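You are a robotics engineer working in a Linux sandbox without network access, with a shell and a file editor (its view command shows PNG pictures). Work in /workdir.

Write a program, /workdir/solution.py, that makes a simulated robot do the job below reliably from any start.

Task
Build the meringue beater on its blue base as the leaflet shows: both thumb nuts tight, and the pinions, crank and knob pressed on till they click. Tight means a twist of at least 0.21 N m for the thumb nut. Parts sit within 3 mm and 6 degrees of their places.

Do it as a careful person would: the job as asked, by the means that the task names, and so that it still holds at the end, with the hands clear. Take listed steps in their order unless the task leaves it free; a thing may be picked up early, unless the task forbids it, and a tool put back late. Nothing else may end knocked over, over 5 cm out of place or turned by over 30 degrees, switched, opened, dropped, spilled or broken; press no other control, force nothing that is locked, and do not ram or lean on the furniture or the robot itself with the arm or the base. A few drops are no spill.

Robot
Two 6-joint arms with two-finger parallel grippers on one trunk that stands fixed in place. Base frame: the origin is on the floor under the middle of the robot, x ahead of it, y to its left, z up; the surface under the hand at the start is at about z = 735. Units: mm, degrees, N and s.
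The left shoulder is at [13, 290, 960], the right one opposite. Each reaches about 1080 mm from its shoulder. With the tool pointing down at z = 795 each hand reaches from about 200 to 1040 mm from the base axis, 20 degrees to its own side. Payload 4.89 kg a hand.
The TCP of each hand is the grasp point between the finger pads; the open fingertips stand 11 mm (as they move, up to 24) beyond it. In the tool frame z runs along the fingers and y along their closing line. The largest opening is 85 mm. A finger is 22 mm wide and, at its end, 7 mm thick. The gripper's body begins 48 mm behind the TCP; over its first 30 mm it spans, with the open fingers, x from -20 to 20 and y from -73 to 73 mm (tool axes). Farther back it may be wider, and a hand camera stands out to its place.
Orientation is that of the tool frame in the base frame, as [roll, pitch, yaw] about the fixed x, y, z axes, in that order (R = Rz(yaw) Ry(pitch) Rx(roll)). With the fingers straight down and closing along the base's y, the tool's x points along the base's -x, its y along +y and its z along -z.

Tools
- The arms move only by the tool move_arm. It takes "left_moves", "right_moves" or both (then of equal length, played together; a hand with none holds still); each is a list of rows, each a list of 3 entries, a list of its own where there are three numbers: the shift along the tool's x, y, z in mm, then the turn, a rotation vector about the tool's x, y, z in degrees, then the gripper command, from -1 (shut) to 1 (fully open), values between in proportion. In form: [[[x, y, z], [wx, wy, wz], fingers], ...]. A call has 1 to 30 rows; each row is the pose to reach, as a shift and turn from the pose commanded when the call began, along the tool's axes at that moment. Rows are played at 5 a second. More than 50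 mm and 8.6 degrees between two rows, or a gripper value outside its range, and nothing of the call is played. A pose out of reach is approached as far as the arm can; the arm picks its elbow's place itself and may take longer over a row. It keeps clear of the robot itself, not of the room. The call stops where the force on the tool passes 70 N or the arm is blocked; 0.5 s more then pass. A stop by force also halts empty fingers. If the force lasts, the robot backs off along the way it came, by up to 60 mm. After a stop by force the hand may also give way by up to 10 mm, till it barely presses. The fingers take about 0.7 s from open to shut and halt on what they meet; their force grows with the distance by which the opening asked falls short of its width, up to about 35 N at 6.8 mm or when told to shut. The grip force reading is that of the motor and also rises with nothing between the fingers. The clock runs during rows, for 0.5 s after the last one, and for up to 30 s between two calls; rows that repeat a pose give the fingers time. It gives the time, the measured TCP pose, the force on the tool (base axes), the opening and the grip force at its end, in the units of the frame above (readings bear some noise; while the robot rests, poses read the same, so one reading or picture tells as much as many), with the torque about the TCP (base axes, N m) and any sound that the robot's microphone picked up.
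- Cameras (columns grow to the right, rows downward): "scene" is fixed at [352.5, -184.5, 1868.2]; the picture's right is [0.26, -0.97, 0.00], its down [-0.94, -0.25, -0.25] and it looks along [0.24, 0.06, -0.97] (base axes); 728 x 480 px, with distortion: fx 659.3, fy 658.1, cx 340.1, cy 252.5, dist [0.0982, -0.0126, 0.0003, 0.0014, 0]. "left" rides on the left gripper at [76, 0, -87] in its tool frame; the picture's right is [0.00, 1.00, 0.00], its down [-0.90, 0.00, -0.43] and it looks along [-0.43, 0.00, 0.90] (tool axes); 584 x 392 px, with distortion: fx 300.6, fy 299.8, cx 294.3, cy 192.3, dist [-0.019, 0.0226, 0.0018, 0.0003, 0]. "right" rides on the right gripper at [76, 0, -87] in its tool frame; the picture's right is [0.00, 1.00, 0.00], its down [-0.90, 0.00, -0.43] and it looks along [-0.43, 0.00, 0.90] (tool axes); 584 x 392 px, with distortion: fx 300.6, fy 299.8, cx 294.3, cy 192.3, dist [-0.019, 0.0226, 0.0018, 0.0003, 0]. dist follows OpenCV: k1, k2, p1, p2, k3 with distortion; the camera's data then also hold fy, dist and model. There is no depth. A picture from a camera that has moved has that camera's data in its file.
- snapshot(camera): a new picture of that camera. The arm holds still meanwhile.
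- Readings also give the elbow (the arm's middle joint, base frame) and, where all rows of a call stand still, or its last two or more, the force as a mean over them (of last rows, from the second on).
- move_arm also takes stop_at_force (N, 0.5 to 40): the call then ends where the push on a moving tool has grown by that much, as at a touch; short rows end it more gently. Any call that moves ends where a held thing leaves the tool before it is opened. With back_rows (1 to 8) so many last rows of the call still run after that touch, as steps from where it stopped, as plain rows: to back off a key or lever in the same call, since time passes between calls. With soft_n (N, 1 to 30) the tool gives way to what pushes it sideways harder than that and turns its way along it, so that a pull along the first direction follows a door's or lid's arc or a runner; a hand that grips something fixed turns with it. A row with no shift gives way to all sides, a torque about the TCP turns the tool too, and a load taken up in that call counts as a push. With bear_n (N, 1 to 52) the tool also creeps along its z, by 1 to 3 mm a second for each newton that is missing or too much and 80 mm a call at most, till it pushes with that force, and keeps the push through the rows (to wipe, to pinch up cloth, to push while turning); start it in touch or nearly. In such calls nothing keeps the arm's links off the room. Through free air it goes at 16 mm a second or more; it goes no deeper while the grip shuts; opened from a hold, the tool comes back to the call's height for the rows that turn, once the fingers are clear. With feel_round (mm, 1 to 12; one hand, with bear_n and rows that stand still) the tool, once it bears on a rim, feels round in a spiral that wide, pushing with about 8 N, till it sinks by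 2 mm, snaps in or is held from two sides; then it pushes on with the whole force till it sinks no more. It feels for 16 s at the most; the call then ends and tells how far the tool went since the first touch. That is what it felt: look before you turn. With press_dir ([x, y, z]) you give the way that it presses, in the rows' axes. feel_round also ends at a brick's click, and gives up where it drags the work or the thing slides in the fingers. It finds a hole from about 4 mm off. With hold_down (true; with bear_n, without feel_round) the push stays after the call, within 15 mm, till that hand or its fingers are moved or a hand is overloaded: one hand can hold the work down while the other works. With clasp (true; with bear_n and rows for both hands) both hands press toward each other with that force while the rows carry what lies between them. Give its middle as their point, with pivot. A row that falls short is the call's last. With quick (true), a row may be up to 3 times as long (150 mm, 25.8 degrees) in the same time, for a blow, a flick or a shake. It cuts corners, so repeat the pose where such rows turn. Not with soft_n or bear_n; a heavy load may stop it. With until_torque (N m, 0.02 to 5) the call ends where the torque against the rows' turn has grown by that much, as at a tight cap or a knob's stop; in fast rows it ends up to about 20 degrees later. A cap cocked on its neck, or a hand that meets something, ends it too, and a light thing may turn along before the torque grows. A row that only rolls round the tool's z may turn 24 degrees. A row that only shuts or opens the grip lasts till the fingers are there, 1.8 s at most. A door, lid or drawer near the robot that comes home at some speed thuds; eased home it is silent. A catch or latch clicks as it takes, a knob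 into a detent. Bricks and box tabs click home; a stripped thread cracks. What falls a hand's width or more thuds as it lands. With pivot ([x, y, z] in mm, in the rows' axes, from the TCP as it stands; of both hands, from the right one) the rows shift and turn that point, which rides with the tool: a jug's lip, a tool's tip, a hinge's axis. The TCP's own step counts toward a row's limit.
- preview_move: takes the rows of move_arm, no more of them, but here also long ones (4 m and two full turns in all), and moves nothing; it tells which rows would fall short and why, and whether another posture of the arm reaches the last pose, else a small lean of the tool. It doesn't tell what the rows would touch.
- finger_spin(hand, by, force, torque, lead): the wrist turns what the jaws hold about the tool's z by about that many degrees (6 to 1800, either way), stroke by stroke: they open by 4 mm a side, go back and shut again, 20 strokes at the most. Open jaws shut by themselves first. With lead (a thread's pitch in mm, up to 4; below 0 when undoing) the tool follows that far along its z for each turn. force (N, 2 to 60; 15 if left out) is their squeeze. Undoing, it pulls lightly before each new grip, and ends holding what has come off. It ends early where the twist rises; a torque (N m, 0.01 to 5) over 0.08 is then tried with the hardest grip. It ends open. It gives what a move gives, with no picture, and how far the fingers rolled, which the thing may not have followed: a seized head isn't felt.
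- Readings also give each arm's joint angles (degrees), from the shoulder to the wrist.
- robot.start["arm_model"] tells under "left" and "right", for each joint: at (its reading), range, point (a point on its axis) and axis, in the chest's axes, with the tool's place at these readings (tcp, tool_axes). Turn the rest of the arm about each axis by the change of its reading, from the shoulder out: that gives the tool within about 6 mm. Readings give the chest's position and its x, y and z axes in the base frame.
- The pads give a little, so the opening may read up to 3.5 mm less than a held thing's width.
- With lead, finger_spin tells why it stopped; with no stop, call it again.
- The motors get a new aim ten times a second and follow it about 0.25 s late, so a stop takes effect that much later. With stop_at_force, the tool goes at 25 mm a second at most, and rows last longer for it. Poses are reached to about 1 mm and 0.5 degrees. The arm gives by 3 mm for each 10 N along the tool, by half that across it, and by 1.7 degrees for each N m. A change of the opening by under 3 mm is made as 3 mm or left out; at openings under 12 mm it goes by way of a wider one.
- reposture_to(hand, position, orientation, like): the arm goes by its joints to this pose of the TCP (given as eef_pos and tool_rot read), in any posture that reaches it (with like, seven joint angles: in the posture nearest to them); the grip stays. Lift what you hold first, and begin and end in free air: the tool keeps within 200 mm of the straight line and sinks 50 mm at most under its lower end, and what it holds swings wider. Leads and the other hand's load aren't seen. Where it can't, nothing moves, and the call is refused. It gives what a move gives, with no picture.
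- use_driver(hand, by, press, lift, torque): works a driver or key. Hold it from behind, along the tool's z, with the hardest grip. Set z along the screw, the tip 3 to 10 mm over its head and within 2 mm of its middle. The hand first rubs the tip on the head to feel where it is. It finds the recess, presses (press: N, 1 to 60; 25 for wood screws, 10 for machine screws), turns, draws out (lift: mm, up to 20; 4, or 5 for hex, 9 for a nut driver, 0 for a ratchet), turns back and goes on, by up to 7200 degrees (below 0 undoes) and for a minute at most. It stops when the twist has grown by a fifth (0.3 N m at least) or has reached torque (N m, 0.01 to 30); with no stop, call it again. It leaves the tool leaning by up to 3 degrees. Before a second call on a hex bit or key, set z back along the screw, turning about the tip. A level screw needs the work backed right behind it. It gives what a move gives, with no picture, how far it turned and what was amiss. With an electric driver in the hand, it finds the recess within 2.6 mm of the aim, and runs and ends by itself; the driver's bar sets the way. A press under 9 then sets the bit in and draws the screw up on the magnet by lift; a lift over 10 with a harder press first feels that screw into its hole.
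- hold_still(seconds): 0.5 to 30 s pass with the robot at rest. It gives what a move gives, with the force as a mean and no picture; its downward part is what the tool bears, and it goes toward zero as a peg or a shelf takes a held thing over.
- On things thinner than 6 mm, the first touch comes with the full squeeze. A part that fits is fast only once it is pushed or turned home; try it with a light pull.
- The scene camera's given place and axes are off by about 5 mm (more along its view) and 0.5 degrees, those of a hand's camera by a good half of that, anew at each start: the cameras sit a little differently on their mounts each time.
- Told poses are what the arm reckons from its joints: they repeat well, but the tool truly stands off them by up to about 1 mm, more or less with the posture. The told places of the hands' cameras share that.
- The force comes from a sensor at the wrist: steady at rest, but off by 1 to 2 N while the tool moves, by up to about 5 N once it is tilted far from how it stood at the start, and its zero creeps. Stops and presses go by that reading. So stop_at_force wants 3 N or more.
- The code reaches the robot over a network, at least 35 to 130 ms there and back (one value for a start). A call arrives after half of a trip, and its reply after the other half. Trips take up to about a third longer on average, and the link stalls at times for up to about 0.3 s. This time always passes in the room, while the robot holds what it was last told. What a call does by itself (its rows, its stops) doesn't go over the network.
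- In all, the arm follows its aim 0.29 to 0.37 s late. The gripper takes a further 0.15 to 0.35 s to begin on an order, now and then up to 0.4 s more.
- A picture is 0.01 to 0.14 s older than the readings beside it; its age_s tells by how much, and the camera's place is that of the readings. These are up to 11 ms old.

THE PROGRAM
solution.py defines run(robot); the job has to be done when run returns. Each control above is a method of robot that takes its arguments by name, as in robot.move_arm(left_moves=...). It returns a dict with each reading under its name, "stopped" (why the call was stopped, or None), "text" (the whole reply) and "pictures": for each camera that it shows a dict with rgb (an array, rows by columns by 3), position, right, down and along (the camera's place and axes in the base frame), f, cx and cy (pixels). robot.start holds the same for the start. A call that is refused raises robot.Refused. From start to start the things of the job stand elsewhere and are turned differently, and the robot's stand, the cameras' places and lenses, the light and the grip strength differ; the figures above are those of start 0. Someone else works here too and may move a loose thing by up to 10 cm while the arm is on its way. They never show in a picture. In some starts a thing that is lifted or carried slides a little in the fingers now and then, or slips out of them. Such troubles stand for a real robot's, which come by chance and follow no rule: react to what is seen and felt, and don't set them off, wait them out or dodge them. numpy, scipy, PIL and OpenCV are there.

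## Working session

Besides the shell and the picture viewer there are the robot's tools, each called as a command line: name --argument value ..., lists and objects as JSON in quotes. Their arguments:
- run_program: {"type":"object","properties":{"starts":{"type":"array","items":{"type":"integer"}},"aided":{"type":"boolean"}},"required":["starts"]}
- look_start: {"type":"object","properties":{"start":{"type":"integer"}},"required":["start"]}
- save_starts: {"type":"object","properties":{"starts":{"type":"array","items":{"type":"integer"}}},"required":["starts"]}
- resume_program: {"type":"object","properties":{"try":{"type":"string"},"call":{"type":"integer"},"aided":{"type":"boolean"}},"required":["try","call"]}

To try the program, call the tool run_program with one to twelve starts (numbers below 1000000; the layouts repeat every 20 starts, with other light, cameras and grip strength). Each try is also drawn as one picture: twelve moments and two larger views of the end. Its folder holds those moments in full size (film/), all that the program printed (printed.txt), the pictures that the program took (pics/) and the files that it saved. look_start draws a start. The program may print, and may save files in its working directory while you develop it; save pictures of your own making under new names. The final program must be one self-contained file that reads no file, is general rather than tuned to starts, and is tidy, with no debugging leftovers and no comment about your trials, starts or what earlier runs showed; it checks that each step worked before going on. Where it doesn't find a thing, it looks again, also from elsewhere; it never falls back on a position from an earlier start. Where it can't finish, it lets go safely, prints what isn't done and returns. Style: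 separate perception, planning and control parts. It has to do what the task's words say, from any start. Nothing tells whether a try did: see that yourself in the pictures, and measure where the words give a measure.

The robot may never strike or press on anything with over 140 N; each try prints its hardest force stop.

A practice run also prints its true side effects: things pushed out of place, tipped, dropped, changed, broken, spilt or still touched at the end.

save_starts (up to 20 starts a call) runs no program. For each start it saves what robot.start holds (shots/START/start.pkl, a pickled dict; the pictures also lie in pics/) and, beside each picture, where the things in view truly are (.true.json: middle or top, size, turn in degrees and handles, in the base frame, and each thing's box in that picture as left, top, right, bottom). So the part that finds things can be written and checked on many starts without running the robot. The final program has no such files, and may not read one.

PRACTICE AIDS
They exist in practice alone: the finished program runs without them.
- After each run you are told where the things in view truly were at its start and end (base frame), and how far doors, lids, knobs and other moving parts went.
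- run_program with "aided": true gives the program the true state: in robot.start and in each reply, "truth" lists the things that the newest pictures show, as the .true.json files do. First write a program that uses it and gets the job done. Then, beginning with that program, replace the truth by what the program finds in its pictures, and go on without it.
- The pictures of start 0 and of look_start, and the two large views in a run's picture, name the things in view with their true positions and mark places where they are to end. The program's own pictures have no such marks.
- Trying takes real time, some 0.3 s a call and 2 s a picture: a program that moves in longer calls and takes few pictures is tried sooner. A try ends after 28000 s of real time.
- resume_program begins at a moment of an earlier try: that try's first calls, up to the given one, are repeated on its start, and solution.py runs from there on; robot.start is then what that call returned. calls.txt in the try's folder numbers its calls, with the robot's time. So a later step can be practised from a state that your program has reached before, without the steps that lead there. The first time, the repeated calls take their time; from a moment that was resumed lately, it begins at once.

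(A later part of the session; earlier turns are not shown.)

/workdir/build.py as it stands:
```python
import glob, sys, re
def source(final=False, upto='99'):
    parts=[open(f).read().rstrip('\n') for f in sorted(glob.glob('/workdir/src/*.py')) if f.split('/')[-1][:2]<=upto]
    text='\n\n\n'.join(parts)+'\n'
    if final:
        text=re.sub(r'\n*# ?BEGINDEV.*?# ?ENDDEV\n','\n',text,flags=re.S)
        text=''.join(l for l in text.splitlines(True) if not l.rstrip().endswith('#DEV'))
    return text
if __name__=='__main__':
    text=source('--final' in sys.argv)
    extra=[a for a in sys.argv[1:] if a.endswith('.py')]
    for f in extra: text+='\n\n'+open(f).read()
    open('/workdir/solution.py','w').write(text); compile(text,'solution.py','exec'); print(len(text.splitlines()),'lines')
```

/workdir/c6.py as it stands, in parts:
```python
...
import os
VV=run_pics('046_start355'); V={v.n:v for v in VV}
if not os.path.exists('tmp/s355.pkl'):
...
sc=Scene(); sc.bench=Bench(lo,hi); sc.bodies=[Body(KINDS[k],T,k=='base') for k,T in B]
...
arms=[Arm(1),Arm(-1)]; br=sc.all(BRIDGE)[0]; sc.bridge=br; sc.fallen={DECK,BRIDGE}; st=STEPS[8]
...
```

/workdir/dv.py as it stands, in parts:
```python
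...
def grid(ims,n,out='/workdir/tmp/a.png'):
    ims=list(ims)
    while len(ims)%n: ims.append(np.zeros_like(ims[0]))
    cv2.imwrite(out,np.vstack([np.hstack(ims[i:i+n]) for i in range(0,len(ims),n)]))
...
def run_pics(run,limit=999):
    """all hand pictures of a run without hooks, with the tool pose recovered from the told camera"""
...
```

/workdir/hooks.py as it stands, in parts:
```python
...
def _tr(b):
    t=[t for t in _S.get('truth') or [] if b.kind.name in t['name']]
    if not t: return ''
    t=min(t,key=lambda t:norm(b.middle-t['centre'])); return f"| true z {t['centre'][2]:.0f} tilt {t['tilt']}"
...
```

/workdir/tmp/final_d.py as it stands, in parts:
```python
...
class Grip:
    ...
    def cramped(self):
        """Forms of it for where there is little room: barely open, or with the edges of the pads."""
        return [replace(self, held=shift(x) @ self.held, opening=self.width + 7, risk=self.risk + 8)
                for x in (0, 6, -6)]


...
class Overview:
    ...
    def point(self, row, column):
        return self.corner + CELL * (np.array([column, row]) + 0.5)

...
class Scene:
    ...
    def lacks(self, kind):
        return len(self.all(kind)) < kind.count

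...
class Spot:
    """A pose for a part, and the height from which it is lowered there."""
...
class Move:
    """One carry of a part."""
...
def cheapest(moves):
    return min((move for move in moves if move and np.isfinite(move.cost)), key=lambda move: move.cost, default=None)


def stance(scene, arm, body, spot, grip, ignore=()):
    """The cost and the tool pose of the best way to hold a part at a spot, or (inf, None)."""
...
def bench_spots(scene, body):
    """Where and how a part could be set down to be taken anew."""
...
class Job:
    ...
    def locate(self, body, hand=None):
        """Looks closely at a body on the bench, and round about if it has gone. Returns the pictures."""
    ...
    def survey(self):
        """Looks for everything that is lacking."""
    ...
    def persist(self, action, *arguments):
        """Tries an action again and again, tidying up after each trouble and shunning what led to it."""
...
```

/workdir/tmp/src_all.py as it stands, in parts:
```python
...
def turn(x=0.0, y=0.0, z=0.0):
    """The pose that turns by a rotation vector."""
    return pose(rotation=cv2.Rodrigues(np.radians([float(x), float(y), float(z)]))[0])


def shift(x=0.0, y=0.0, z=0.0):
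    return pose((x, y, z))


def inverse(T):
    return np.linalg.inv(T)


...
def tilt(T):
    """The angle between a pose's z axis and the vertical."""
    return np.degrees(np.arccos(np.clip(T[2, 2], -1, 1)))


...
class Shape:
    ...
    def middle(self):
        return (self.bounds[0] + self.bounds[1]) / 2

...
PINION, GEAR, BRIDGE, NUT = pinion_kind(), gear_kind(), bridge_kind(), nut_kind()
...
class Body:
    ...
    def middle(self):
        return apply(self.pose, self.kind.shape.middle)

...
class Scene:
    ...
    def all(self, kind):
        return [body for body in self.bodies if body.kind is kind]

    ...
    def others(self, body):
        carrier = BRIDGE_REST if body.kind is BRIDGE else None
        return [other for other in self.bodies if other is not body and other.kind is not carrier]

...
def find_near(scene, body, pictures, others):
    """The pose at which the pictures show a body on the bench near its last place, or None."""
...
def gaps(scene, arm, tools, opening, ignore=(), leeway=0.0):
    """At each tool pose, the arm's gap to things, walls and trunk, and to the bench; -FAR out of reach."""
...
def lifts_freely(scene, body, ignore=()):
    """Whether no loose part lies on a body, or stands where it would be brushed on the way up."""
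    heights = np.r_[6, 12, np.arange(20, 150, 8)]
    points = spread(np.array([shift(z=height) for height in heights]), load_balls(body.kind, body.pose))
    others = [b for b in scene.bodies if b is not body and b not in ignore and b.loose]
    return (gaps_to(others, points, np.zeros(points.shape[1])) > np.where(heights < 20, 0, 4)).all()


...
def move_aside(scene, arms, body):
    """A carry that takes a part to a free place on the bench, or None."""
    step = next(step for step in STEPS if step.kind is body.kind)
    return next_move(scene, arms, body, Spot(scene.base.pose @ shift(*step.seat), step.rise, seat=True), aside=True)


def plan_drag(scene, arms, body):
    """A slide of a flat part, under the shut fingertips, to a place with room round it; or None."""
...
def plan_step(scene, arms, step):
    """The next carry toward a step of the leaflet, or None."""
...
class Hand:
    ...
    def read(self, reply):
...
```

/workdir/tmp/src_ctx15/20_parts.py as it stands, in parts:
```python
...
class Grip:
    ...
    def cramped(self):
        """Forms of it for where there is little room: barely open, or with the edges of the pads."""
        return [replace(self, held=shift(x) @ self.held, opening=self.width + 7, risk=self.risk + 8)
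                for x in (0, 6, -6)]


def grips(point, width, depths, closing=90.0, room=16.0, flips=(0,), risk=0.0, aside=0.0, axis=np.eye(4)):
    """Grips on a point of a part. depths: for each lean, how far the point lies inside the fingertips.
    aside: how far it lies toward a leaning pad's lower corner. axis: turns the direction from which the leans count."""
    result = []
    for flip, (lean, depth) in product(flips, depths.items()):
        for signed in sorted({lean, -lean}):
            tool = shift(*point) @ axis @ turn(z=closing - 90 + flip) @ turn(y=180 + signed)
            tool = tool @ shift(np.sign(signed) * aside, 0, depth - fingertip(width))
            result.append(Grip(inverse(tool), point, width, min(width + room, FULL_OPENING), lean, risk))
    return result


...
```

```bash
cd /workdir && cat > c7.py <<'E'
from c6 import *
nut=min(sc.all(NUT),key=lambda b:b.middle[1])
br.pose=shift(700,-260,735)@turn(z=-80); T1=find_near(sc,br,[V[n] for n in (383,385)],sc.others(br)); br.pose=T1
m=move_aside(sc,arms,nut); print('nut aside',lifts_freely(sc,nut),m and (m.cost,m.grip.lean))
nut.pose=shift(500,-100,735)
br.pose=shift(700,-260,735)@turn(z=-80); T2=find_near(sc,br,[V[n] for n in (429,431)],sc.others(br))
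for T in (T1,T2):
    br.pose=T; print(T[:3,3],tilt(T))
    m=plan_step(sc,arms,st); print(m and (m.body.kind.name,m.cost,m.grip.point,m.grip is BRIDGE.drag),'drag',bool(plan_drag(sc,arms,br)))
    for g in BRIDGE.grips+BRIDGE.turning:
        tool=T@inverse(g.held); print('   ',g.point,g.lean,[np.round(np.ravel(gaps(sc,arms[1],tool[None],w,[br])),1) for w in (g.width,g.width+7)])
E
python3 c7.py 2>&1 | head -c 4500
```

```text
nut aside True (np.float64(22.651862599340667), 30)
[ 683.67 -261.04  737.07] 9.767095723205669
None drag False
    (0, 11.7, 3) 0 [array([ 1.2, -3.3]), array([ 2.4, -2.6])]
    (0, 11.7, 3) 15 [array([ 0.4, -4. ]), array([-0.4, -3.4])]
    (0, 11.7, 3) 15 [array([ 0.6, -3.9]), array([ 2.2, -3.3])]
    (0, 11.7, 3) 0 [array([ 1.2, -3.3]), array([ 2.4, -2.6])]
    (0, 11.7, 3) 15 [array([ 0.6, -3.9]), array([ 2.2, -3.3])]
    (0, 11.7, 3) 15 [array([ 0.4, -4. ]), array([-0.4, -3.4])]
    (0, 11.7, 3) 0 [array([ 2.2, -0.1]), array([2.4, 0.6])]
    (0, 11.7, 3) 0 [array([ 2.2, -0.1]), array([2.4, 0.6])]
    (45, 5.2, 3) 0 [array([ 2.4, -0.3]), array([3.9, 0. ])]
    (45, 5.2, 3) 0 [array([ 2.4, -0.3]), array([3.9, 0. ])]
    (88, 0, 3) 0 [array([0.6, 0.3]), array([-2.8,  0.2])]
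    (88, 0, 3) 0 [array([0.6, 0.3]), array([-2.8,  0.2])]
    (-45, 5.2, 3) 0 [array([-9.5, -0.9]), array([-12.6,  -0.5])]
    (-45, 5.2, 3) 0 [array([-9.5, -0.9]), array([-12.6,  -0.5])]
    (-88, 0, 3) 0 [array([ 9.8, -0.7]), array([ 6.8, -0.8])]
    (-88, 0, 3) 0 [array([ 9.8, -0.7]), array([ 6.8, -0.8])]
    (72, 1.4, 3) 55 [array([-55.8,  -0.1]), array([-55.8,  -0.3])]
    (72, 1.4, 3) 55 [array([-55.8, -16.4]), array([-55.8, -16.4])]
    (-72, 1.4, 3) 55 [array([-26.5, -18.8]), array([-26.5, -18.8])]
    (-72, 1.4, 3) 55 [array([-0.8, -0.8]), array([-1. , -1.1])]
[ 683.63 -261.02  735.28] 0.03903852768951337
('bridge', np.float64(30.852345887728937), (-88, 0, 3), False) drag True
    (0, 11.7, 3) 0 [array([-1.1, -1.7]), array([ 0.2, -0.4])]
    (0, 11.7, 3) 15 [array([-1.9, -2.4]), array([-1.8, -1.2])]
    (0, 11.7, 3) 15 [array([-1.9, -2.4]), array([-1.8, -1.2])]
    (0, 11.7, 3) 0 [array([-1.1, -1.7]), array([ 0.2, -0.4])]
    (0, 11.7, 3) 15 [array([-1.9, -2.4]), array([-1.8, -1.2])]
    (0, 11.7, 3) 15 [array([-1.9, -2.4]), array([-1.8, -1.2])]
    (0, 11.7, 3) 0 [array([-1.6,  1.5]), array([-2.1,  2.8])]
    (0, 11.7, 3) 0 [array([-1.6,  1.5]), array([-2.1,  2.8])]
    (45, 5.2, 3) 0 [array([-1.5,  1.4]), array([-2.4,  2.4])]
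    (45, 5.2, 3) 0 [array([-1.5,  1.4]), array([-2.4,  2.4])]
    (88, 0, 3) 0 [array([-1.4,  1.4]), array([-2.9,  1.9])]
    (88, 0, 3) 0 [array([-1.4,  1.4]), array([-2.9,  1.9])]
    (-45, 5.2, 3) 0 [array([-7.5,  1.5]), array([-10. ,   2.4])]
    (-45, 5.2, 3) 0 [array([-7.5,  1.5]), array([-10. ,   2.4])]
    (-88, 0, 3) 0 [array([7.9, 1.5]), array([5.7, 2. ])]
    (-88, 0, 3) 0 [array([7.9, 1.5]), array([5.7, 2. ])]
    (72, 1.4, 3) 55 [array([-59.5,   1.1]), array([-59.5,   1.5])]
    (72, 1.4, 3) 55 [array([-59.5, -16.2]), array([-59.5, -16.2])]
    (-72, 1.4, 3) 55 [array([-26.9, -16. ]), array([-26.9, -16. ])]
    (-72, 1.4, 3) 55 [array([0.8, 1.2]), array([-1. ,  1.5])]
```

```bash
cd /workdir && python3 - <<'E'
p='src/20_parts.py'; s=open(p).read()
old=s[s.index('        """Forms of it for where there is little room'):s.index("def grips(")]
new='''        """Forms of it for where there is little room: barely open, or with the edges or the very ends of the pads."""
        return [replace(self, held=shift(x, 0, z) @ self.held, opening=self.width + 7, risk=self.risk + 8 + 8 * z)
                for x, z in ((0, 0), (6, 0), (-6, 0), (0, 1.5))]


'''
open(p,'w').write(s.replace(old,new))
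E
python3 c6.py 2>&1 | head -c 1500; cat > c2.py <<'E'
from dv import *
V={v.n:v for v in run_pics('046_start355')}
ims=[]
for n in (612,615,622,624,626,628,635,638,642,648,663,668):
    v=V[n]; im=v.data['rgb'][::-1,::-1,::-1].copy(); im=cv2.resize(im,(350,235),interpolation=cv2.INTER_AREA); cv2.putText(im,v.name,(3,14),0,0.45,(0,255,255),1); ims.append(im)
grid(ims,4)
E
python3 c2.py; cat mc.py
```

```text
(383, 385) [ 683.67 -261.04  737.07] -86.80341756937561 9.767095723205669 [('bridge rest', 0.2), ('nut', -0.2), ('block', 6.6)]
  lifts False blocker nut True True drag False 13s
(387, 389) [ 683.55 -260.97  737.51] -86.7749028376532 10.467890495802925 [('bridge rest', 0.2), ('nut', -0.4), ('block', 6.4)]
  lifts False blocker nut True True drag False 13s
(405, 407) [ 683.86 -261.08  735.21] -86.78268301285529 0.03321293783780213 [('bridge rest', -1.8), ('nut', -0.2), ('block', 7.4)]
  lifts False blocker nut True True drag True 14s
from p1 import *
import collections
arms=[Arm(1),Arm(-1)]
def stages(s):
    sc,_=scene_of(s)
    if sc.bench.low[0]<230: sc.bench.low[0]=235
    if out_of_reach(arms,sc.base.pose)>0: sc.base.pose=tow_goal(sc,arms)
    for st in STEPS:
        b=max([b for b in sc.all(st.kind) if b.loose],key=lambda b:-b.middle[0])
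        yield sc,st,b
        b.pose=sc.seat(st); sc.build_in(st,b)
def pickable(sc,b,gs,ignore=()):
    return lifts_freely(sc,b,ignore) and any(np.isfinite(stance(sc,a,b,Spot(b.pose),g,ignore)[0]) for g in gs for a in arms)
if __name__=='__main__':
  cnt=collections.Counter(); bad=[]
  for s in map(int,sys.argv[1:]):
    rng=np.random.default_rng(s)
    for sc,st,b in stages(s):
        T0=b.pose; k=b.kind
        for mode in 'mmmfff':
            for _ in range(30):
                a=rng.uniform(0,6.283); r=rng.uniform(50,100) if mode=='m' else rng.uniform(0,150); c=Body(k,T0).middle
                if mode=='m': T=shift(r*np.cos(a),r*np.sin(a))@T0
                else:
                    rs=[x for x in k.rests+k.tumbles if (x.risk or 0)<3 and x.pose[2,3]!=16]
                    T=shift(c[0]+r*np.cos(a),c[1]+r*np.sin(a),735)@turn(z=rng.uniform(0,360))@rs[rng.integers(len(rs))].pose
                if mode=='m' and k is BRIDGE: T=shift(z=735-T[2,3])@T
                P=apply(T,k.shape.skin); o=[x for x in sc.bodies if x is not b]
                if min(x.distance(P).min() for x in o)>1 and sc.bench.to_edge(P).min()>2 and not overlaps(Body(k,T),o): break
            b.pose=T; gs=k.grips+(k.turning if mode=='f' else []); cr=[f for g in k.grips+k.turning for f in g.cramped()]
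            res='ok' if pickable(sc,b,gs) else 'cramped' if pickable(sc,b,cr) else 'blocker' if pickable(sc,b,gs+cr,[x for x in o if x.loose]) else 'drag' if plan_drag(sc,arms,b) else 'NONE'
            cnt[mode,res]+=1
            if res=='NONE':
                near=sorted((round(x.distance(P).min()),x.kind.name) for x in o if not x.loose)[:2]
                print(s,mode,k.name,b.middle[:2].round(),f't{tilt(T):.0f}',near,'wall',round(sc.bench.to_walls(P).min()),flush=True)
                bad.append((s,st.name,T))
        b.pose=T0
  print(dict(cnt)); pickle.dump(bad,open(f'tmp/bad{sys.argv[1]}.pkl','wb'))
```

View /workdir/tmp/a.png

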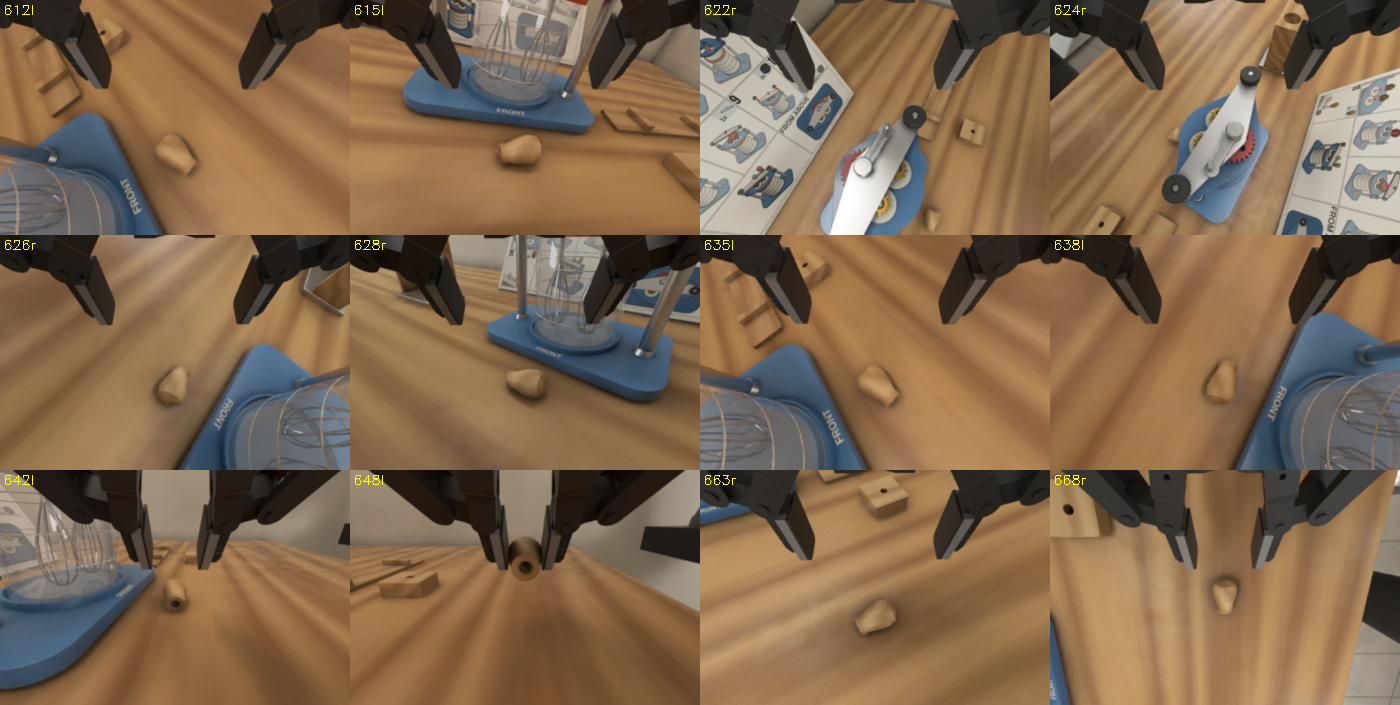

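```bash
cd /workdir && cat > shallow.py <<'E'
def _build(j):
    j.persist(j.take_stock); sc=j.scene
    def carry(gs):
        if sc.lacks(BRIDGE): j.survey()
        b=sc.all(BRIDGE)[0]; j.locate(b)
        m=cheapest(Move(stance(sc,a,b,s,g)[0]+stance(sc,a,b,Spot(b.pose),g)[0],b,a,g,None,s) for s in bench_spots(sc,b) for a in j.arms for g in gs)
        j.carry(m); j.locate(b); print('MOVED',m.grip.point,(b.pose-m.spot.pose)[:3,3],_tr(b))
    j.persist(carry,BRIDGE.grips)
    for x in (88,45):
        j.persist(carry,[g.cramped()[3] for g in BRIDGE.turning if abs(g.point[0])==x])
Job.build=_build
E
python3 build.py hooks.py shallow.py
```

```text
2761 lines
```

run_program --starts '[375,376,377,378]' --aided true

```text
start 375: the program ran to its end; ended at 316 s after 132 calls; force stops 0; side effects: none; picture: runs/047_start375/film.png
truly, at the start (base frame, mm): beater base middle [769.0, -29.0, 829.0], turned -94.0 degrees; beater jar middle [649.0, 158.0, 791.0], turned 174.0 degrees; jar seal middle [783.0, 156.0, 741.0], turned -92.0 degrees; gear deck middle [839.0, -299.0, 752.0], turned -90.0 degrees; beater whisk middle [766.0, 136.0, 805.0], turned -105.0 degrees; beater whisk middle [644.0, 351.0, 805.0], turned -155.0 degrees; red drive gear middle [650.0, -96.0, 763.0], turned -8.0 degrees; gear bridge middle [734.0, -278.0, 754.0], turned -90.0 degrees; brass pinion middle [709.0, 268.0, 743.0], turned 145.0 degrees; brass pinion middle [437.0, 118.0, 743.0], turned -90.0 degrees; thumb nut middle [662.0, -283.0, 743.0], turned -26.0 degrees; thumb nut middle [515.0, 157.0, 743.0], turned 127.0 degrees; beater crank middle [604.0, -383.0, 744.0], turned -129.0 degrees; wooden crank knob middle [660.0, -28.0, 746.0],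 turned 96.0 degrees; whisk rack middle [785.0, 305.0, 800.0], turned -90.0 degrees; gear block middle [637.0, -225.0, 744.0], turned -90.0 degrees
truly, at the end (base frame, mm): beater base middle [769.0, -29.0, 829.0], turned -94.0 degrees; beater jar middle [649.0, 158.0, 791.0], turned 174.0 degrees; jar seal middle [783.0, 156.0, 741.0], turned -92.0 degrees; gear deck middle [839.0, -299.0, 752.0], turned -90.0 degrees; beater whisk middle [766.0, 136.0, 805.0], turned -105.0 degrees; beater whisk middle [644.0, 351.0, 805.0], turned -155.0 degrees; red drive gear middle [650.0, -96.0, 763.0], turned -8.0 degrees; gear bridge middle [499.0, 311.0, 738.0], turned 0.0 degrees; brass pinion middle [709.0, 268.0, 743.0], turned 145.0 degrees; brass pinion middle [437.0, 118.0, 743.0], turned -90.0 degrees; thumb nut middle [662.0, -283.0, 743.0], turned -26.0 degrees; thumb nut middle [515.0, 157.0, 743.0], turned 127.0 degrees; beater crank middle [604.0, -383.0, 744.0], turned -129.0 degrees; wooden crank knob middle [660.0, -28.0, 746.0], turned 96.0 degrees
Trouble: the bridge slipped out of the fingers.
MOVED (0, 11.7, 3) [-0.1  0.1 -0. ] | true z 738 tilt 0
MOVED (-88, 0, 3) [ 0.8 -9.1  0.2] | true z 738 tilt 0
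MOVED (-45, 5.2, 3) [-0.9 -0.4  0. ] | true z 738 tilt 0
Not done: jar, seal, deck, left whisk, right whisk, left pinion, right pinion, drive gear, bridge, left thumb nut, right thumb nut, crank, knob.
sim 316s cpu 77s pics 40

start 376: the program ran to its end; ended at 753 s after 318 calls; force stops 0; side effects: beater bridge on the floor; picture: runs/047_start376/film.png
truly, at the start (base frame, mm): beater base middle [775.0, -82.0, 829.0], turned -90.0 degrees; beater jar middle [462.0, -72.0, 791.0], turned 98.0 degrees; jar seal middle [744.0, 105.0, 741.0], turned 101.0 degrees; gear deck middle [847.0, -301.0, 752.0], turned -87.0 degrees; beater whisk middle [755.0, 370.0, 805.0], turned 116.0 degrees; beater whisk middle [803.0, 72.0, 805.0], turned 129.0 degrees; red drive gear middle [628.0, -182.0, 763.0], turned 23.0 degrees; gear bridge middle [727.0, -366.0, 754.0], turned -84.0 degrees; brass pinion middle [606.0, 1.0, 743.0], turned -4.0 degrees; brass pinion middle [566.0, -64.0, 743.0], turned 117.0 degrees; thumb nut middle [596.0, -385.0, 743.0], turned 66.0 degrees; thumb nut middle [885.0, -31.0, 743.0], turned -139.0 degrees; beater crank middle [492.0, -310.0, 744.0], turned 94.0 degrees; wooden crank knob middle [599.0, 172.0, 746.0], turned 35.0 degrees; gear block middle [637.0, -275.0, 744.0], turned -90.0 degrees; bridge rest middle [722.0, -366.0, 743.0], turned -84.0 degrees
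truly, at the end (base frame, mm): beater base middle [775.0, -82.0, 829.0], turned -90.0 degrees; beater jar middle [462.0, -72.0, 791.0], turned 98.0 degrees; jar seal middle [744.0, 105.0, 741.0], turned 101.0 degrees; gear deck middle [847.0, -301.0, 752.0], turned -87.0 degrees; beater whisk middle [755.0, 370.0, 805.0], turned 116.0 degrees; beater whisk middle [803.0, 72.0, 805.0], turned 129.0 degrees; red drive gear middle [628.0, -182.0, 763.0], turned 23.0 degrees; gear bridge middle [-11.0, 339.0, 3.0], turned 29.0 degrees; brass pinion middle [606.0, 1.0, 743.0], turned -4.0 degrees; brass pinion middle [566.0, -64.0, 743.0], turned 117.0 degrees; thumb nut middle [596.0, -385.0, 743.0], turned 66.0 degrees; thumb nut middle [885.0, -31.0, 743.0], turned -139.0 degrees; beater crank middle [492.0, -310.0, 744.0], turned 94.0 degrees; wooden crank knob middle [599.0, 172.0, 746.0], turned 35.0 degrees
Trouble: the bridge slipped out of the fingers.
Trouble: the bridge is not where it was.
Trouble: IndexError('list index out of range').
Trouble: IndexError('list index out of range').
Trouble: the bridge is not where it was.
Trouble: IndexError('list index out of range').
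Trouble: the bridge is not where it was.
Trouble: IndexError('list index out of range').
Trouble: IndexError('list index out of range').
Trouble: IndexError('list index out of range').
Trouble: IndexError('list index out of range').
Trouble: IndexError('list index out of range').
Trouble: IndexError('list index out of range').
Trouble: the bridge is not where it was.
Gave up: the bridge is not where it was.
Not done: jar, seal, deck, left whisk, right whisk, left pinion, right pinion, drive gear, bridge, left thumb nut, right thumb nut, crank, knob.
sim 753s cpu 265s pics 111

start 377: the program ran to its end; ended at 188 s after 77 calls; force stops 0; side effects: none; picture: runs/047_start377/film.png
truly, at the start (base frame, mm): beater base middle [755.0, -39.0, 829.0], turned -88.0 degrees; beater jar middle [464.0, 4.0, 791.0], turned 93.0 degrees; jar seal middle [800.0, 146.0, 741.0], turned -86.0 degrees; gear deck middle [791.0, -263.0, 752.0], turned -87.0 degrees; beater whisk middle [537.0, 238.0, 805.0], turned -7.0 degrees; beater whisk middle [803.0, 167.0, 805.0], turned -180.0 degrees; red drive gear middle [465.0, -282.0, 763.0], turned 78.0 degrees; gear bridge middle [672.0, -310.0, 754.0], turned -83.0 degrees; brass pinion middle [599.0, 17.0, 743.0], turned 94.0 degrees; brass pinion middle [456.0, 113.0, 743.0], turned 134.0 degrees; thumb nut middle [630.0, 74.0, 743.0], turned -6.0 degrees; thumb nut middle [550.0, -134.0, 743.0], turned -26.0 degrees; beater crank middle [677.0, -496.0, 744.0], turned -63.0 degrees; wooden crank knob middle [630.0, 316.0, 746.0], turned 131.0 degrees; bridge rest middle [667.0, -310.0, 743.0], turned -83.0 degrees; gear block middle [587.0, -225.0, 744.0], turned -90.0 degrees
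truly, at the end (base frame, mm): beater base middle [755.0, -39.0, 829.0], turned -88.0 degrees; beater jar middle [464.0, 4.0, 791.0], turned 93.0 degrees; jar seal middle [800.0, 146.0, 741.0], turned -86.0 degrees; gear deck middle [791.0, -263.0, 752.0], turned -87.0 degrees; beater whisk middle [537.0, 238.0, 805.0], turned -7.0 degrees; beater whisk middle [803.0, 167.0, 805.0], turned -180.0 degrees; red drive gear middle [465.0, -282.0, 763.0], turned 78.0 degrees; gear bridge middle [672.0, -310.0, 754.0], turned -83.0 degrees; brass pinion middle [599.0, 17.0, 743.0], turned 94.0 degrees; brass pinion middle [456.0, 113.0, 743.0], turned 134.0 degrees; thumb nut middle [630.0, 74.0, 743.0], turned -6.0 degrees; thumb nut middle [550.0, -134.0, 743.0], turned -26.0 degrees; beater crank middle [677.0, -496.0, 744.0], turned -63.0 degrees; wooden crank knob middle [630.0, 316.0, 746.0], turned 131.0 degrees
Trouble: AttributeError("'NoneType' object has no attribute 'body'").
Trouble: AttributeError("'NoneType' object has no attribute 'body'").
Trouble: AttributeError("'NoneType' object has no attribute 'body'").
Trouble: AttributeError("'NoneType' object has no attribute 'body'").
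Trouble: AttributeError("'NoneType' object has no attribute 'body'").
Trouble: AttributeError("'NoneType' object has no attribute 'body'").
Trouble: AttributeError("'NoneType' object has no attribute 'body'").
Trouble: AttributeError("'NoneType' object has no attribute 'body'").
Trouble: AttributeError("'NoneType' object has no attribute 'body'").
Trouble: AttributeError("'NoneType' object has no attribute 'body'").
Trouble: AttributeError("'NoneType' object has no attribute 'body'").
Trouble: AttributeError("'NoneType' object has no attribute 'body'").
Trouble: AttributeError("'NoneType' object has no attribute 'body'").
Trouble: AttributeError("'NoneType' object has no attribute 'body'").
Gave up: AttributeError("'NoneType' object has no attribute 'body'").
Not done: jar, seal, deck, left whisk, right whisk, left pinion, right pinion, drive gear, bridge, left thumb nut, right thumb nut, crank, knob.
sim 188s cpu 55s pics 34

start 378: the program ran to its end; ended at 470 s after 204 calls; force stops 0; side effects: none; picture: runs/047_start378/film.png
truly, at the start (base frame, mm): beater base middle [850.0, -40.0, 829.0], turned -100.0 degrees; beater jar middle [710.0, 199.0, 791.0], turned 101.0 degrees; jar seal middle [846.0, 160.0, 741.0], turned -87.0 degrees; gear deck middle [880.0, -294.0, 752.0], turned -91.0 degrees; beater whisk middle [604.0, 161.0, 805.0], turned 77.0 degrees; beater whisk middle [691.0, 325.0, 805.0], turned -45.0 degrees; red drive gear middle [584.0, -9.0, 763.0], turned -175.0 degrees; gear bridge middle [781.0, -290.0, 754.0], turned -90.0 degrees; brass pinion middle [691.0, -113.0, 743.0], turned -98.0 degrees; brass pinion middle [586.0, -325.0, 743.0], turned -105.0 degrees; thumb nut middle [576.0, -180.0, 743.0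], turned -67.0 degrees; thumb nut middle [570.0, -265.0, 743.0], turned 178.0 degrees; beater crank middle [798.0, -490.0, 744.0], turned -28.0 degrees; wooden crank knob middle [656.0, 54.0, 746.0], turned 5.0 degrees; gear block middle [687.0, -225.0, 744.0], turned -90.0 degrees; bridge rest middle [775.0, -290.0, 743.0], turned -90.0 degrees
truly, at the end (base frame, mm): beater base middle [850.0, -40.0, 829.0], turned -100.0 degrees; beater jar middle [710.0, 199.0, 791.0], turned 101.0 degrees; jar seal middle [846.0, 160.0, 741.0], turned -87.0 degrees; gear deck middle [880.0, -294.0, 752.0], turned -91.0 degrees; beater whisk middle [604.0, 161.0, 805.0], turned 77.0 degrees; beater whisk middle [691.0, 325.0, 805.0], turned -45.0 degrees; red drive gear middle [584.0, -9.0, 763.0], turned -175.0 degrees; gear bridge middle [540.0, 312.0, 738.0], turned 0.0 degrees; brass pinion middle [691.0, -113.0, 743.0], turned -98.0 degrees; brass pinion middle [586.0, -325.0, 743.0], turned -105.0 degrees; thumb nut middle [576.0, -180.0, 743.0], turned -67.0 degrees; thumb nut middle [570.0, -265.0, 743.0], turned 178.0 degrees; beater crank middle [798.0, -490.0, 744.0], turned -28.0 degrees; wooden crank knob middle [656.0, 54.0, 746.0], turned 5.0 degrees
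MOVED (0, 11.7, 3) [-0.  -0.5  0.2] | true z 738 tilt 0
Trouble: the bridge has swung in the fingers.
Trouble: the fingers missed the bridge.
Trouble: the bridge slipped out of the fingers.
MOVED (-88, 0, 3) [-8.2  1.2  0. ] | true z 738 tilt 0
MOVED (-45, 5.2, 3) [0.1 0.2 0.1] | true z 738 tilt 0
Not done: jar, seal, deck, left whisk, right whisk, left pinion, right pinion, drive gear, bridge, left thumb nut, right thumb nut, crank, knob.
sim 470s cpu 83s pics 57
```

```bash
cd /workdir && cp tmp/final_d.py solution.py; for d in runs/047_start376 runs/047_start375 runs/047_start378; do echo "== $d"; grep -vE "detect|mount|front|shut|refit" $d/log.txt | cut -c1-170 | head -42; done | head -c 14000
```

```text
== runs/047_start376
  68.9 CARRY bridge R lean 0 cost 3 from [ 727.  -365.8] to [540. 360.   0.] h90.0 t0.0
  95.2   took bridge lean 0 r [ 727.  -366.4  773.4] w47.7 F[ 0.  -0.6  0. ] load [ 715.3 -367.6   15.6] h-83.8 t0.1
 103.5    HEARD thud, thud, thud
 103.5    STOP stopped in row 22 (right hand): the held thing left the tool; the commanded pose is now the measured one 
 103.5 TROUBLE the bridge slipped out of the fingers
 103.5 recover
 103.5   let go r [409.3 216.2 993.2] w0.0 F[-0.1 -0.1  0.1] load [417.8 208.1 235.6] h46.0 t0.2
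 105.5    HEARD thud
 135.2 TROUBLE the bridge is not where it was
 135.2 recover
 170.5 recover
 228.6 recover
 305.7 TROUBLE the bridge is not where it was
 305.7 recover
 336.5 recover
 415.9 TROUBLE the bridge is not where it was
 415.9 recover
 457.0    OFF [ 0.3 -1.3 -3. ] [ 309.7 -448.7 1083. ] 15 time: 457.0|left_eef_pos: [311.2, 450.8, 1080.4]|left_tool_rot: [179.9, 0.0, 180.0]|left_ft_force: [0.1, -0.2, 0.
 468.5 recover
 498.9 recover
 538.8 recover
 576.0 recover
 614.7 recover
 652.6 recover
 738.9 TROUBLE the bridge is not where it was
 738.9 TROUBLE the bridge is not where it was
 738.9 recover
 752.7 END
== runs/047_start375
  13.4    OFF [-2.1 -2.8  1. ] [ 312.1  452.8 1079. ] 15 time: 13.4|left_eef_pos: [312.1, 452.8, 1079.0]|left_tool_rot: [180.0, 0.1, 179.6]|left_ft_force: [0.1, 0.3, -0.2
  71.8 CARRY bridge R lean 0 cost 2 from [ 733.5 -278.1] to [ 480. -180.    0.] h180.0 t0.0
  95.2   took bridge lean 0 r [ 733.4 -278.4  772.7] w47.7 F[-0.8  0.5 -0.3] load [ 721.7 -277.9   15.5] h-90.3 t0.1
 104.4    STOP stopped in row 9 (right hand): the held thing left the tool; the commanded pose is now the measured one 
 104.4 TROUBLE the bridge slipped out of the fingers
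 104.4 recover
 104.4   let go r [ 479.  -191.9  765. ] w35.2 F[ 0.4  0.2 -0.4] load [ 479.7 -180.1    8. ] h-180.0 t0.4
 117.5   located bridge [ 480.2 -175.3   -0.5] h179.3 t0.0 | true z 738 tilt 0
 128.5   located bridge [ 480.3 -175.7   -0.2] h179.3 t0.0 | true z 738 tilt 0
 128.5 CARRY bridge L lean 0 cost 2 from [ 480.1 -187.3] to [500. 300.   0.] h0.0 t0.0
 148.4   located bridge [ 480.5 -175.6   -0.1] h179.3 t0.0 | true z 738 tilt 0
 161.0   took bridge lean 0 l [ 480.6 -187.1  757.1] w47.7 F[-0.1  0.8  0.2] load [ 480.5 -175.5   -0.2] h179.4 t0.0
 176.6    touch short 3.0 l [499.9 311.9 757. ] w47.7 F[-0.3  0.1  0.1] load [500.4 300.2  -0. ] h0.4 t0.3
 176.6   let go l [499.9 311.9 757. ] w47.7 F[-0.3  0.1  0.1] load [500.4 300.2  -0. ] h0.4 t0.3
 189.5   located bridge [499.9 300.1  -0. ] h0.5 t0.1 | true z 738 tilt 0
 200.7   located bridge [500.1 300.2   0.3] h0.5 t0.1 | true z 738 tilt 0
 200.7 CARRY bridge L lean 0 cost 1 from [500.1 311.9] to [500. 300.   0.] h0.0 t0.0
 212.1   located bridge [500.  300.2   0.1] h0.4 t0.0 | true z 738 tilt 0
 227.5   took bridge lean 0 l [411.7 299.8 762. ] w25.6 F[-0.5  0.2  0. ] load [500.  300.3   0.2] h0.4 t0.1
 236.2    touch short 3.5 l [411.8 299.8 762.3] w25.6 F[-1.   0.3 -0.6] load [500.1 299.8   0.1] h-0.0 t0.3
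 236.2   let go l [411.8 299.8 762.3] w25.6 F[-1.   0.3 -0.6] load [500.1 299.8   0.1] h-0.0 t0.3
 249.2   located bridge [500.8 290.9   0.2] h-6.0 t0.1 | true z 738 tilt 0
 259.7   located bridge [500.8 290.9   0.2] h-6.1 t0.0 | true z 738 tilt 0
 259.7 CARRY bridge L lean 0 cost 1 from [502.1 302.5] to [500. 300.   0.] h0.0 t0.0
 271.8   located bridge [500.8 291.1  -0.2] h-6.0 t0.0 | true z 738 tilt 0
 286.8   took bridge lean 0 l [456.3 301.2 759.5] w38.1 F[-0.5  0.2  0.4] load [500.9 291.1  -0.4] h-6.0 t0.1
 290.8    p37 in hand [-1.2  0.2  1.2] [0.  0.  0.1] sup 0.70
 295.9    touch short 1.4 l [454.  305.  759.5] w38.1 F[-0.7  0.5  0.4] load [500.4 300.1  -1.8] h-0.1 t0.1
 295.9   let go l [454.  305.  759.5] w38.1 F[-0.7  0.5  0.4] load [500.4 300.1  -1.8] h-0.1 t0.1
 308.9   located bridge [499.1 299.6   0. ] h-0.4 t0.0 | true z 738 tilt 0
 308.9 recover
 315.5 END
== runs/047_start378
  82.3 CARRY bridge R lean 0 cost 3 from [ 780.7 -289.5] to [540. 300.   0.] h180.0 t0.0
 103.4   took bridge lean 0 r [ 780.9 -289.1  773.4] w47.6 F[-0.1 -0.5 -0.6] load [ 769.  -289.3   15.8] h-89.8 t0.1
 119.3    touch short 3.2 r [539.9 288.2 757.6] w47.6 F[ 0.6 -0.6 -0.1] load [540.5 299.9   0.2] h-180.0 t0.0
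 119.3   let go r [539.9 288.2 757.6] w47.6 F[ 0.6 -0.6 -0.1] load [540.5 299.9   0.2] h-180.0 t0.0
 153.8 CARRY bridge L lean 0 cost 1 from [540.2 287.8] to [540. 300.   0.] h180.0 t0.0
 177.5   took bridge lean 0 l [452.4 299.2 762.3] w26.1 F[-0.5 -0.8  0.3] load [540.1 299.4   0.3] h179.8 t0.1
 181.7    p21 in hand [-1.8  0.2 -1.8] [  0.  -21.5  -0. ] sup 0.72
 181.7 TROUBLE the bridge has swung in the fingers
 181.7 recover
 186.2 LEAVE l [456.  311.4 822.7] w26.1 F[-0.2 -0.9 -1. ] load [540.5 311.4  94.9] h179.8 t21.4
 190.5   let go l [456.4 311.7 771.4] w26.1 F[-0.1 -0.9 -1.2] load [540.9 311.7  44. ] h179.8 t21.7
 203.8   located bridge [545.  316.3   0. ] h-176.3 t0.1 | true z 738 tilt 0
 215.5   located bridge [544.9 316.6   0.3] h-176.2 t0.0 | true z 738 tilt 0
 215.5 CARRY bridge R lean 0 cost 3 from [545.6 304.9] to [540. 300.   0.] h180.0 t0.0
 235.4   located bridge [544.4 316.7   0. ] h-176.1 t0.0 | true z 738 tilt 0
 248.4 TROUBLE the fingers missed the bridge
 248.4 recover
 291.2   located bridge [550.4 412.1   0.1] h179.9 t0.0 | true z 738 tilt 0
 291.2 CARRY bridge L lean 0 cost 2 from [550.3 400.5] to [540. 300.   0.] h-90.0 t0.0
 302.4   located bridge [550.3 412.1   0. ] h180.0 t0.1 | true z 738 tilt 0
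 317.1   took bridge lean 0 l [639.  412.2 761.9] w25.5 F[-0.1 -0.9  0.7] load [550.3 412.2  -0. ] h180.0 t0.1
 323.6    p38 in hand [ 1.  -0.   1.6] [ 0. -0.  0.] sup 0.19
 328.3    STOP stopped in row 7 (left hand): the held thing left the tool; the commanded pose is now the measured one 
 328.3 TROUBLE the bridge slipped out of the fingers
 328.3 recover
 328.3   let go l [539.8 389.  765.2] w0.0 F[-0.2 -0.3 -0.1] load [539.4 300.1   2.2] h-90.3 t0.3
 343.2   located bridge [525.5 298.    0.1] h-98.1 t0.0 | true z 738 tilt 0
 354.8   located bridge [525.3 297.8  -0.1] h-98.1 t0.0 | true z 738 tilt 0
 354.8 CARRY bridge L lean 0 cost 1 from [536.9 296.1] to [540. 300.   0.] h-90.0 t0.0
 366.1   located bridge [525.5 297.9  -0.2] h-98.1 t0.0 | true z 738 tilt 0
 379.1   took bridge lean 0 l [537.9 385.4 761. ] w26.1 F[-0.2 -0.6 -0.1] load [525.4 297.8  -0.3] h-98.1 t0.1
 383.4    p46 in hand [-2.  -0.1 -1.9] [-0.  0.  0.] sup 0.27
 388.2    touch short 5.1 l [540.5 390.6 761.5] w25.5 F[ 0.1 -0.6  0.7] load [540.7 300.2   1.9] h-89.8 t0.2
 388.2   let go l [540.5 390.6 761.5] w25.5 F[ 0.1 -0.6  0.7] load [540.7 300.2   1.9] h-89.8 t0.2
 403.2   located bridge [531.8 301.2   0. ] h-96.0 t0.1 | true z 738 tilt 0
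 413.6   located bridge [531.8 301.1   0.3] h-95.9 t0.1 | true z 738 tilt 0
 413.6 CARRY bridge L lean 0 cost 1 from [543.5 299.9] to [540. 300.   0.] h0.0 t0.0
 424.6   located bridge [531.7 301.1  -0. ] h-96.0 t0.1 | true z 738 tilt 0
 437.1   took bridge lean 0 l [541.4 344.7 760.8] w38.0 F[-0.4 -0.4  0.4] load [531.7 301.   -0.1] h-96.0 t0.1
 448.4    touch short 2.8 l [495.9 305.5 760.6] w38.0 F[ 0.2 -0.2  0.5] load [540.3 300.3  -0.1] h0.2 t0.1
 448.4   let go l [495.9 305.5 760.6] w38.0 F[ 0.2 -0.2  0.5] load [540.3 300.3  -0.1] h0.2 t0.1
 461.6   located bridge [540.1 300.2   0.1] h0.1 t0.0 | true z 738 tilt 0
```

```bash
cd /workdir && sed -n '/^class Router/,/^def viewpoints/p' src/40_planning.py; cat src/50_control.py
```

```text
class Router:
    """Finds ways for an arm with its jaws at an opening, and with what they hold."""

    def __init__(self, scene, arm, opening, load=None, held=None):
        self.scene, self.arm, self.opening, self.load, self.held = scene, arm, opening, load, held
        self.balls = np.vstack([hand_balls(round(opening))] + ([load_balls(load.kind, held)] if load else []))

    def underside(self, tools):
        """How far the lowest point of the hand or its load is above the bench."""
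        return (spread(tools, self.balls)[..., 2] - self.balls[:, 3]).min(1) - BENCH_Z

    def clearance(self, tools):
        free = np.minimum(*gaps(self.scene, self.arm, tools, self.opening, [self.load], leeway=5))
        return np.minimum(free, load_gaps(self.scene, tools, self.load, self.held)) if self.load else free

    def harm(self, tools):
        """How bad a fall of the load would be: worse from high up, and near the beater or the bench's edge."""
        below = np.c_[(tools @ self.held)[:, :2, 3], np.full(len(tools), BENCH_Z)]
        room = np.minimum(self.scene.base.distance(below), self.scene.bench.to_edge(below))
        return self.underside(tools) / 40 * (3 - 2 * ramp(room, 30, 130))

    def at_height(self, q, height):
        return q + (height - self.underside(self.arm.tools(q[None]))) * RAISE

    def lift_off(self, tool):
        """The pose just above a tool pose, a little aside if need be, from which the load rises clear of things."""
        def merit(way):
            column = np.array([shift(*(way + height * UP)) @ tool for height in range(0, 170, 12)])
            return min(self.clearance(self.arm.nearest(column)).min(), 5) - norm(way[:2]) / 10

        return self.arm.nearest(shift(*max([20 * UP, *rings((5, 20), (10, 20))], key=merit)) @ tool)

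    def sinking_rows(self, tool):
        """Rows that lead straight down from a tool pose, for as long as the arm has room."""
        tools = np.array([shift(z=-depth) @ tool for depth in range(3, 400, 3)])
        free = np.minimum(*gaps(self.scene, self.arm, tools, self.opening, [self.load], leeway=5))
        return [tool, *tools[np.minimum.accumulate(free) > 12]]

    def high_ways(self, start, goal):
        """Ways that rise, cross and sink, each as an extra cost and its corner postures."""
        ends = np.array([start, goal])
        (first, last), lowest = self.arm.coordinates(ends), self.underside(ends)
        long_way = norm((goal - start)[:2, 3]) > 160
        tops = (TRAVEL_HEIGHT, 280, 330) + ((190, 140) if long_way else (0, lowest.max(), lowest.max() + 50, 190))
        return [(100 * (long_way and top < TRAVEL_HEIGHT),
                 [first, self.at_height(first, max(top, lowest[0])), self.at_height(last, max(top, lowest[1])), last])
                for top in tops]

    def low_ways(self, start, goal):
        """Ways that turn the load and carry it close above the bench, up to a roomy place beside the goal."""
        aside = [(*(start - goal)[:2, 3], 0), *rings((170, 0), (220, 0))]
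        places = np.array([shift(*way) @ goal for way in aside])
        level = CARRY_HEIGHT + self.scene.unknown_height()
        room = np.minimum(self.clearance(places), self.clearance(shift(z=level - self.underside(places)[0]) @ places))
        costs = 5 * self.harm(places) + norm((places - start)[:, :2, 3]) / 18 + norm(np.array(aside)) / 7 - room / 2
        first, last = self.arm.coordinates(np.array([start, goal]))
        return [(0, [first, self.at_height(first, max(top, self.underside(start[None])[0])),
                     self.at_height(place, top), place, last])
                for place in [last, *self.arm.coordinates(places[np.argsort(costs)[:4]])]
                for top in (level, level + 40, level + 100)]

    @staticmethod
    def detours(ways):
        """The same ways, but the arm swings before it stretches, or after, instead of doing both at once."""
        return [(extra, [first, a, a + (b - a) * (swing, 1 - swing, 0.5, 0.5, 0.5, 0.5), b, *rest])
                for extra, (first, a, b, *rest) in ways for swing in (0, 1)]

    def pace(self, corners, goal):
        """The cost of a way, its tool poses and the row at which each is reached; None if it is not free."""
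        q = np.vstack([np.linspace(a, b, int(np.abs((b - a) / (0.7, 8, 8, 2, 2, 4)).max()) + 2)
                       for a, b in zip(corners, corners[1:])])
        tools = self.arm.tools(self.arm.drawn_in(q))
        free = self.clearance(tools)
        gone = norm((tools - tools[0])[:, :3, 3]) - 25
        needed = np.where(gone < 0, free[0], np.minimum(free[0] + gone / 2, free[-1])) - 1
        if free[-1] <= 0 or (free < np.minimum(needed, 3)).any():
            return None
        steps = np.linalg.inv(tools[:-1]) @ tools[1:]
        room = np.minimum(minimum_filter1d(free, 5), 12 + norm((tools - goal)[:, :3, 3]))
        stride = np.clip(6 + 0.9 * room[1:], 6, ROW_SHIFT)
        spans = np.maximum(norm(steps[:, :3, 3]) / stride,
                           np.degrees(Rotation.from_matrix(steps[:, :3, :3]).magnitude()) / ROW_TURN)
        weights = 1 + (self.harm(tools) + 12 * ramp(-free, -30, -10) if self.load else 2 * (free < 15))
        return spans @ weights[1:], tools, np.r_[0, np.cumsum(spans + 1e-6)]

    def rows(self, start, goal):
        """Rows that lead from one tool pose to another, slowly where they pass close to something; or None."""
        ways = self.high_ways(start, goal) + (self.low_ways(start, goal) if self.load else [])
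        for choice in (ways + self.detours(ways[:1]), self.detours(ways[1:])):
            paced = [(extra, way) for extra, corners in choice for way in [self.pace(corners, goal)] if way]
            if paced:
                break
        else:
            return None
        _, (_, tools, clock) = min(paced, key=lambda option: option[0] + option[1][0])
        at = np.interp(np.linspace(0, clock[-1], int(clock[-1]) + 2)[1:-1], clock, np.arange(len(clock)))
        return [blend(tools[int(i)], tools[int(i) + 1], i % 1) for i in at] + [goal]


def viewpoints(scene, arm, point, distance, marks=None, ignore=()):
# ----------------------------------------------------------------------------
# Control: one arm with its gripper and camera
# ----------------------------------------------------------------------------

ROWS_PER_CALL = 30
TOUCH = 6.0                 # N; a guarded move ends at this push
PRESS_FORCES = (20, 30, 40, 47, 52)
BEDDING_FORCES = (30, 40, 50)
NUT_TORQUE, NUT_PITCH = 0.3, 1.25


class Trouble(Exception):
    """Something did not go as planned."""


class Slip(Trouble):
    """What the hand held has left it."""


class Hand:
    def __init__(self, robot, name, side):
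        self.robot, self.name, self.arm = robot, name, Arm(side)
        self.mount, self.mount_quality = NOMINAL_MOUNT, 0.0
        self.load = self.grip = self.held = None
        self.clicked = False
        self.read(robot.start)
        self.opening = FULL_OPENING

    def read(self, reply):
        angles = reply[f'{self.name}_tool_rot']
        self.tool = pose(reply[f'{self.name}_eef_pos'], Rotation.from_euler('xyz', angles, degrees=True).as_matrix())
        self.width = reply[f'{self.name}_width']
        self.force = np.array(reply[f'{self.name}_ft_force'])
        self.stopped = reply.get('stopped')
        self.clicked |= any(sound in str(reply.get('heard')) for sound in ('snap', 'click'))
        if self.load:
            self.load.pose = self.tool @ self.held

    def holds(self, grip):
        return max(grip.width - 4, 1) < self.width < grip.width + 3

    def play(self, poses, **options):
        """Moves through closely spaced poses. Returns whether it got to the last one."""
        fingers = float(np.clip(2 * self.opening / FULL_OPENING - 1, -1, 1))
        for first in range(0, len(poses), ROWS_PER_CALL):
            steps = [inverse(self.tool) @ T for T in poses[first:first + ROWS_PER_CALL]]
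            rows = [[step[:3, 3].tolist(), rotation_vector(step).tolist(), fingers] for step in steps]
            self.read(self.robot.move_arm(**{f'{self.name}_moves': rows}, **options))
            if self.load and not self.holds(self.grip):
                raise Slip(f'the {self.load.kind.name} slipped out of the fingers')
            if self.stopped:
                return False
        return True

    def rows_to(self, target, step):
        way = inverse(self.tool) @ target
        count = int(max(norm(way[:3, 3]) / step, norm(rotation_vector(way)) / ROW_TURN)) + 1
        return [blend(self.tool, target, (k + 1) / count) for k in range(count)]

    def off(self, target):
        return norm((target - self.tool)[:3, 3])

    def follow(self, rows):
        """Moves through rows that should touch nothing, and comes to rest."""
        arrived = self.play(rows + rows[-1:])
        if arrived and self.off(rows[-1]) > 1.5:
            arrived = self.play([self.tool] * 2) and self.play(self.rows_to(rows[-1], 8))
        if not arrived or self.off(rows[-1]) > 4:
            raise Trouble(f'the {self.name} hand was held up on its way')

    def move(self, target, step=8.0):
        self.follow(self.rows_to(target, step))

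    def feel(self, target, step=4.0, force=TOUCH):
        """Moves straight toward a pose until it touches something. Returns how far short it stays."""
        self.play(self.rows_to(target, step) + [target], stop_at_force=force)
        return self.off(target)

    def bear(self, force, rows=6, **options):
        """Pushes straight down with a force."""
        self.play([self.tool] * rows, bear_n=force, press_dir=(-UP @ self.tool[:3, :3]).tolist(), **options)

    def sink(self, force):
        """Pushes straight down with a force for as long as the tool gives way."""
        for _ in range(8):
            before = self.tool[2, 3]
            self.bear(force)
            if before - self.tool[2, 3] < 2:
                break

    def slide(self, way):
        """Moves sideways while it bears on what lies under the fingertips."""
        self.play([self.tool] * 3 + self.rows_to(shift(*way) @ self.tool, 4), bear_n=8)

    def set_jaws(self, opening):
        if abs(opening - self.opening) > 1:
            self.opening = opening
            self.play([self.tool] * 3)

    def take(self, body, grip):
        """Shuts the fingers on a body, which centres it between them."""
        x, _, z = apply(inverse(self.tool) @ body.pose, grip.point) - apply(grip.held, grip.point)
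        self.set_jaws(0)
        if not self.holds(grip):
            raise Trouble(f'the fingers missed the {body.kind.name}')
        self.load, self.grip, self.held = body, grip, shift(x, 0, z) @ grip.held

    def let_go(self):
        self.load = None
        self.set_jaws(self.grip.opening)

    def press_home(self):
        """Pushes harder and harder until something has clicked."""
        for force in PRESS_FORCES:
            self.bear(force, rows=8)
            if self.clicked:
                break

    def twist(self, degrees):
        """Turns what stands between the open fingers, as far as it goes lightly."""
        self.set_jaws(0)
        target = self.tool @ turn(z=degrees)
        self.play(self.rows_to(target, 8) + [target], until_torque=0.15)
        self.let_go()

    def spin(self, degrees):
        """Screws down what lies between the fingers. Returns whether it came tight."""
        self.read(self.robot.finger_spin(hand=self.name, by=degrees, force=15, torque=NUT_TORQUE, lead=NUT_PITCH))
        self.opening = self.width
        return 'torque' in (self.stopped or '')

    def shoot(self):
        data = self.robot.snapshot(camera=self.name)['pictures'][self.name]
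        return Picture(data, self.tool, self.mount, self.width)

    def calibrate(self, pictures):
        """Learns how the camera sits from pictures of the open hand, and returns them corrected."""
        mount, quality = find_mount([picture.data for picture in pictures])
        if quality > self.mount_quality:
            self.mount, self.mount_quality = mount, quality
        return [Picture(picture.data, picture.tool, self.mount, picture.opening) for picture in pictures]
```

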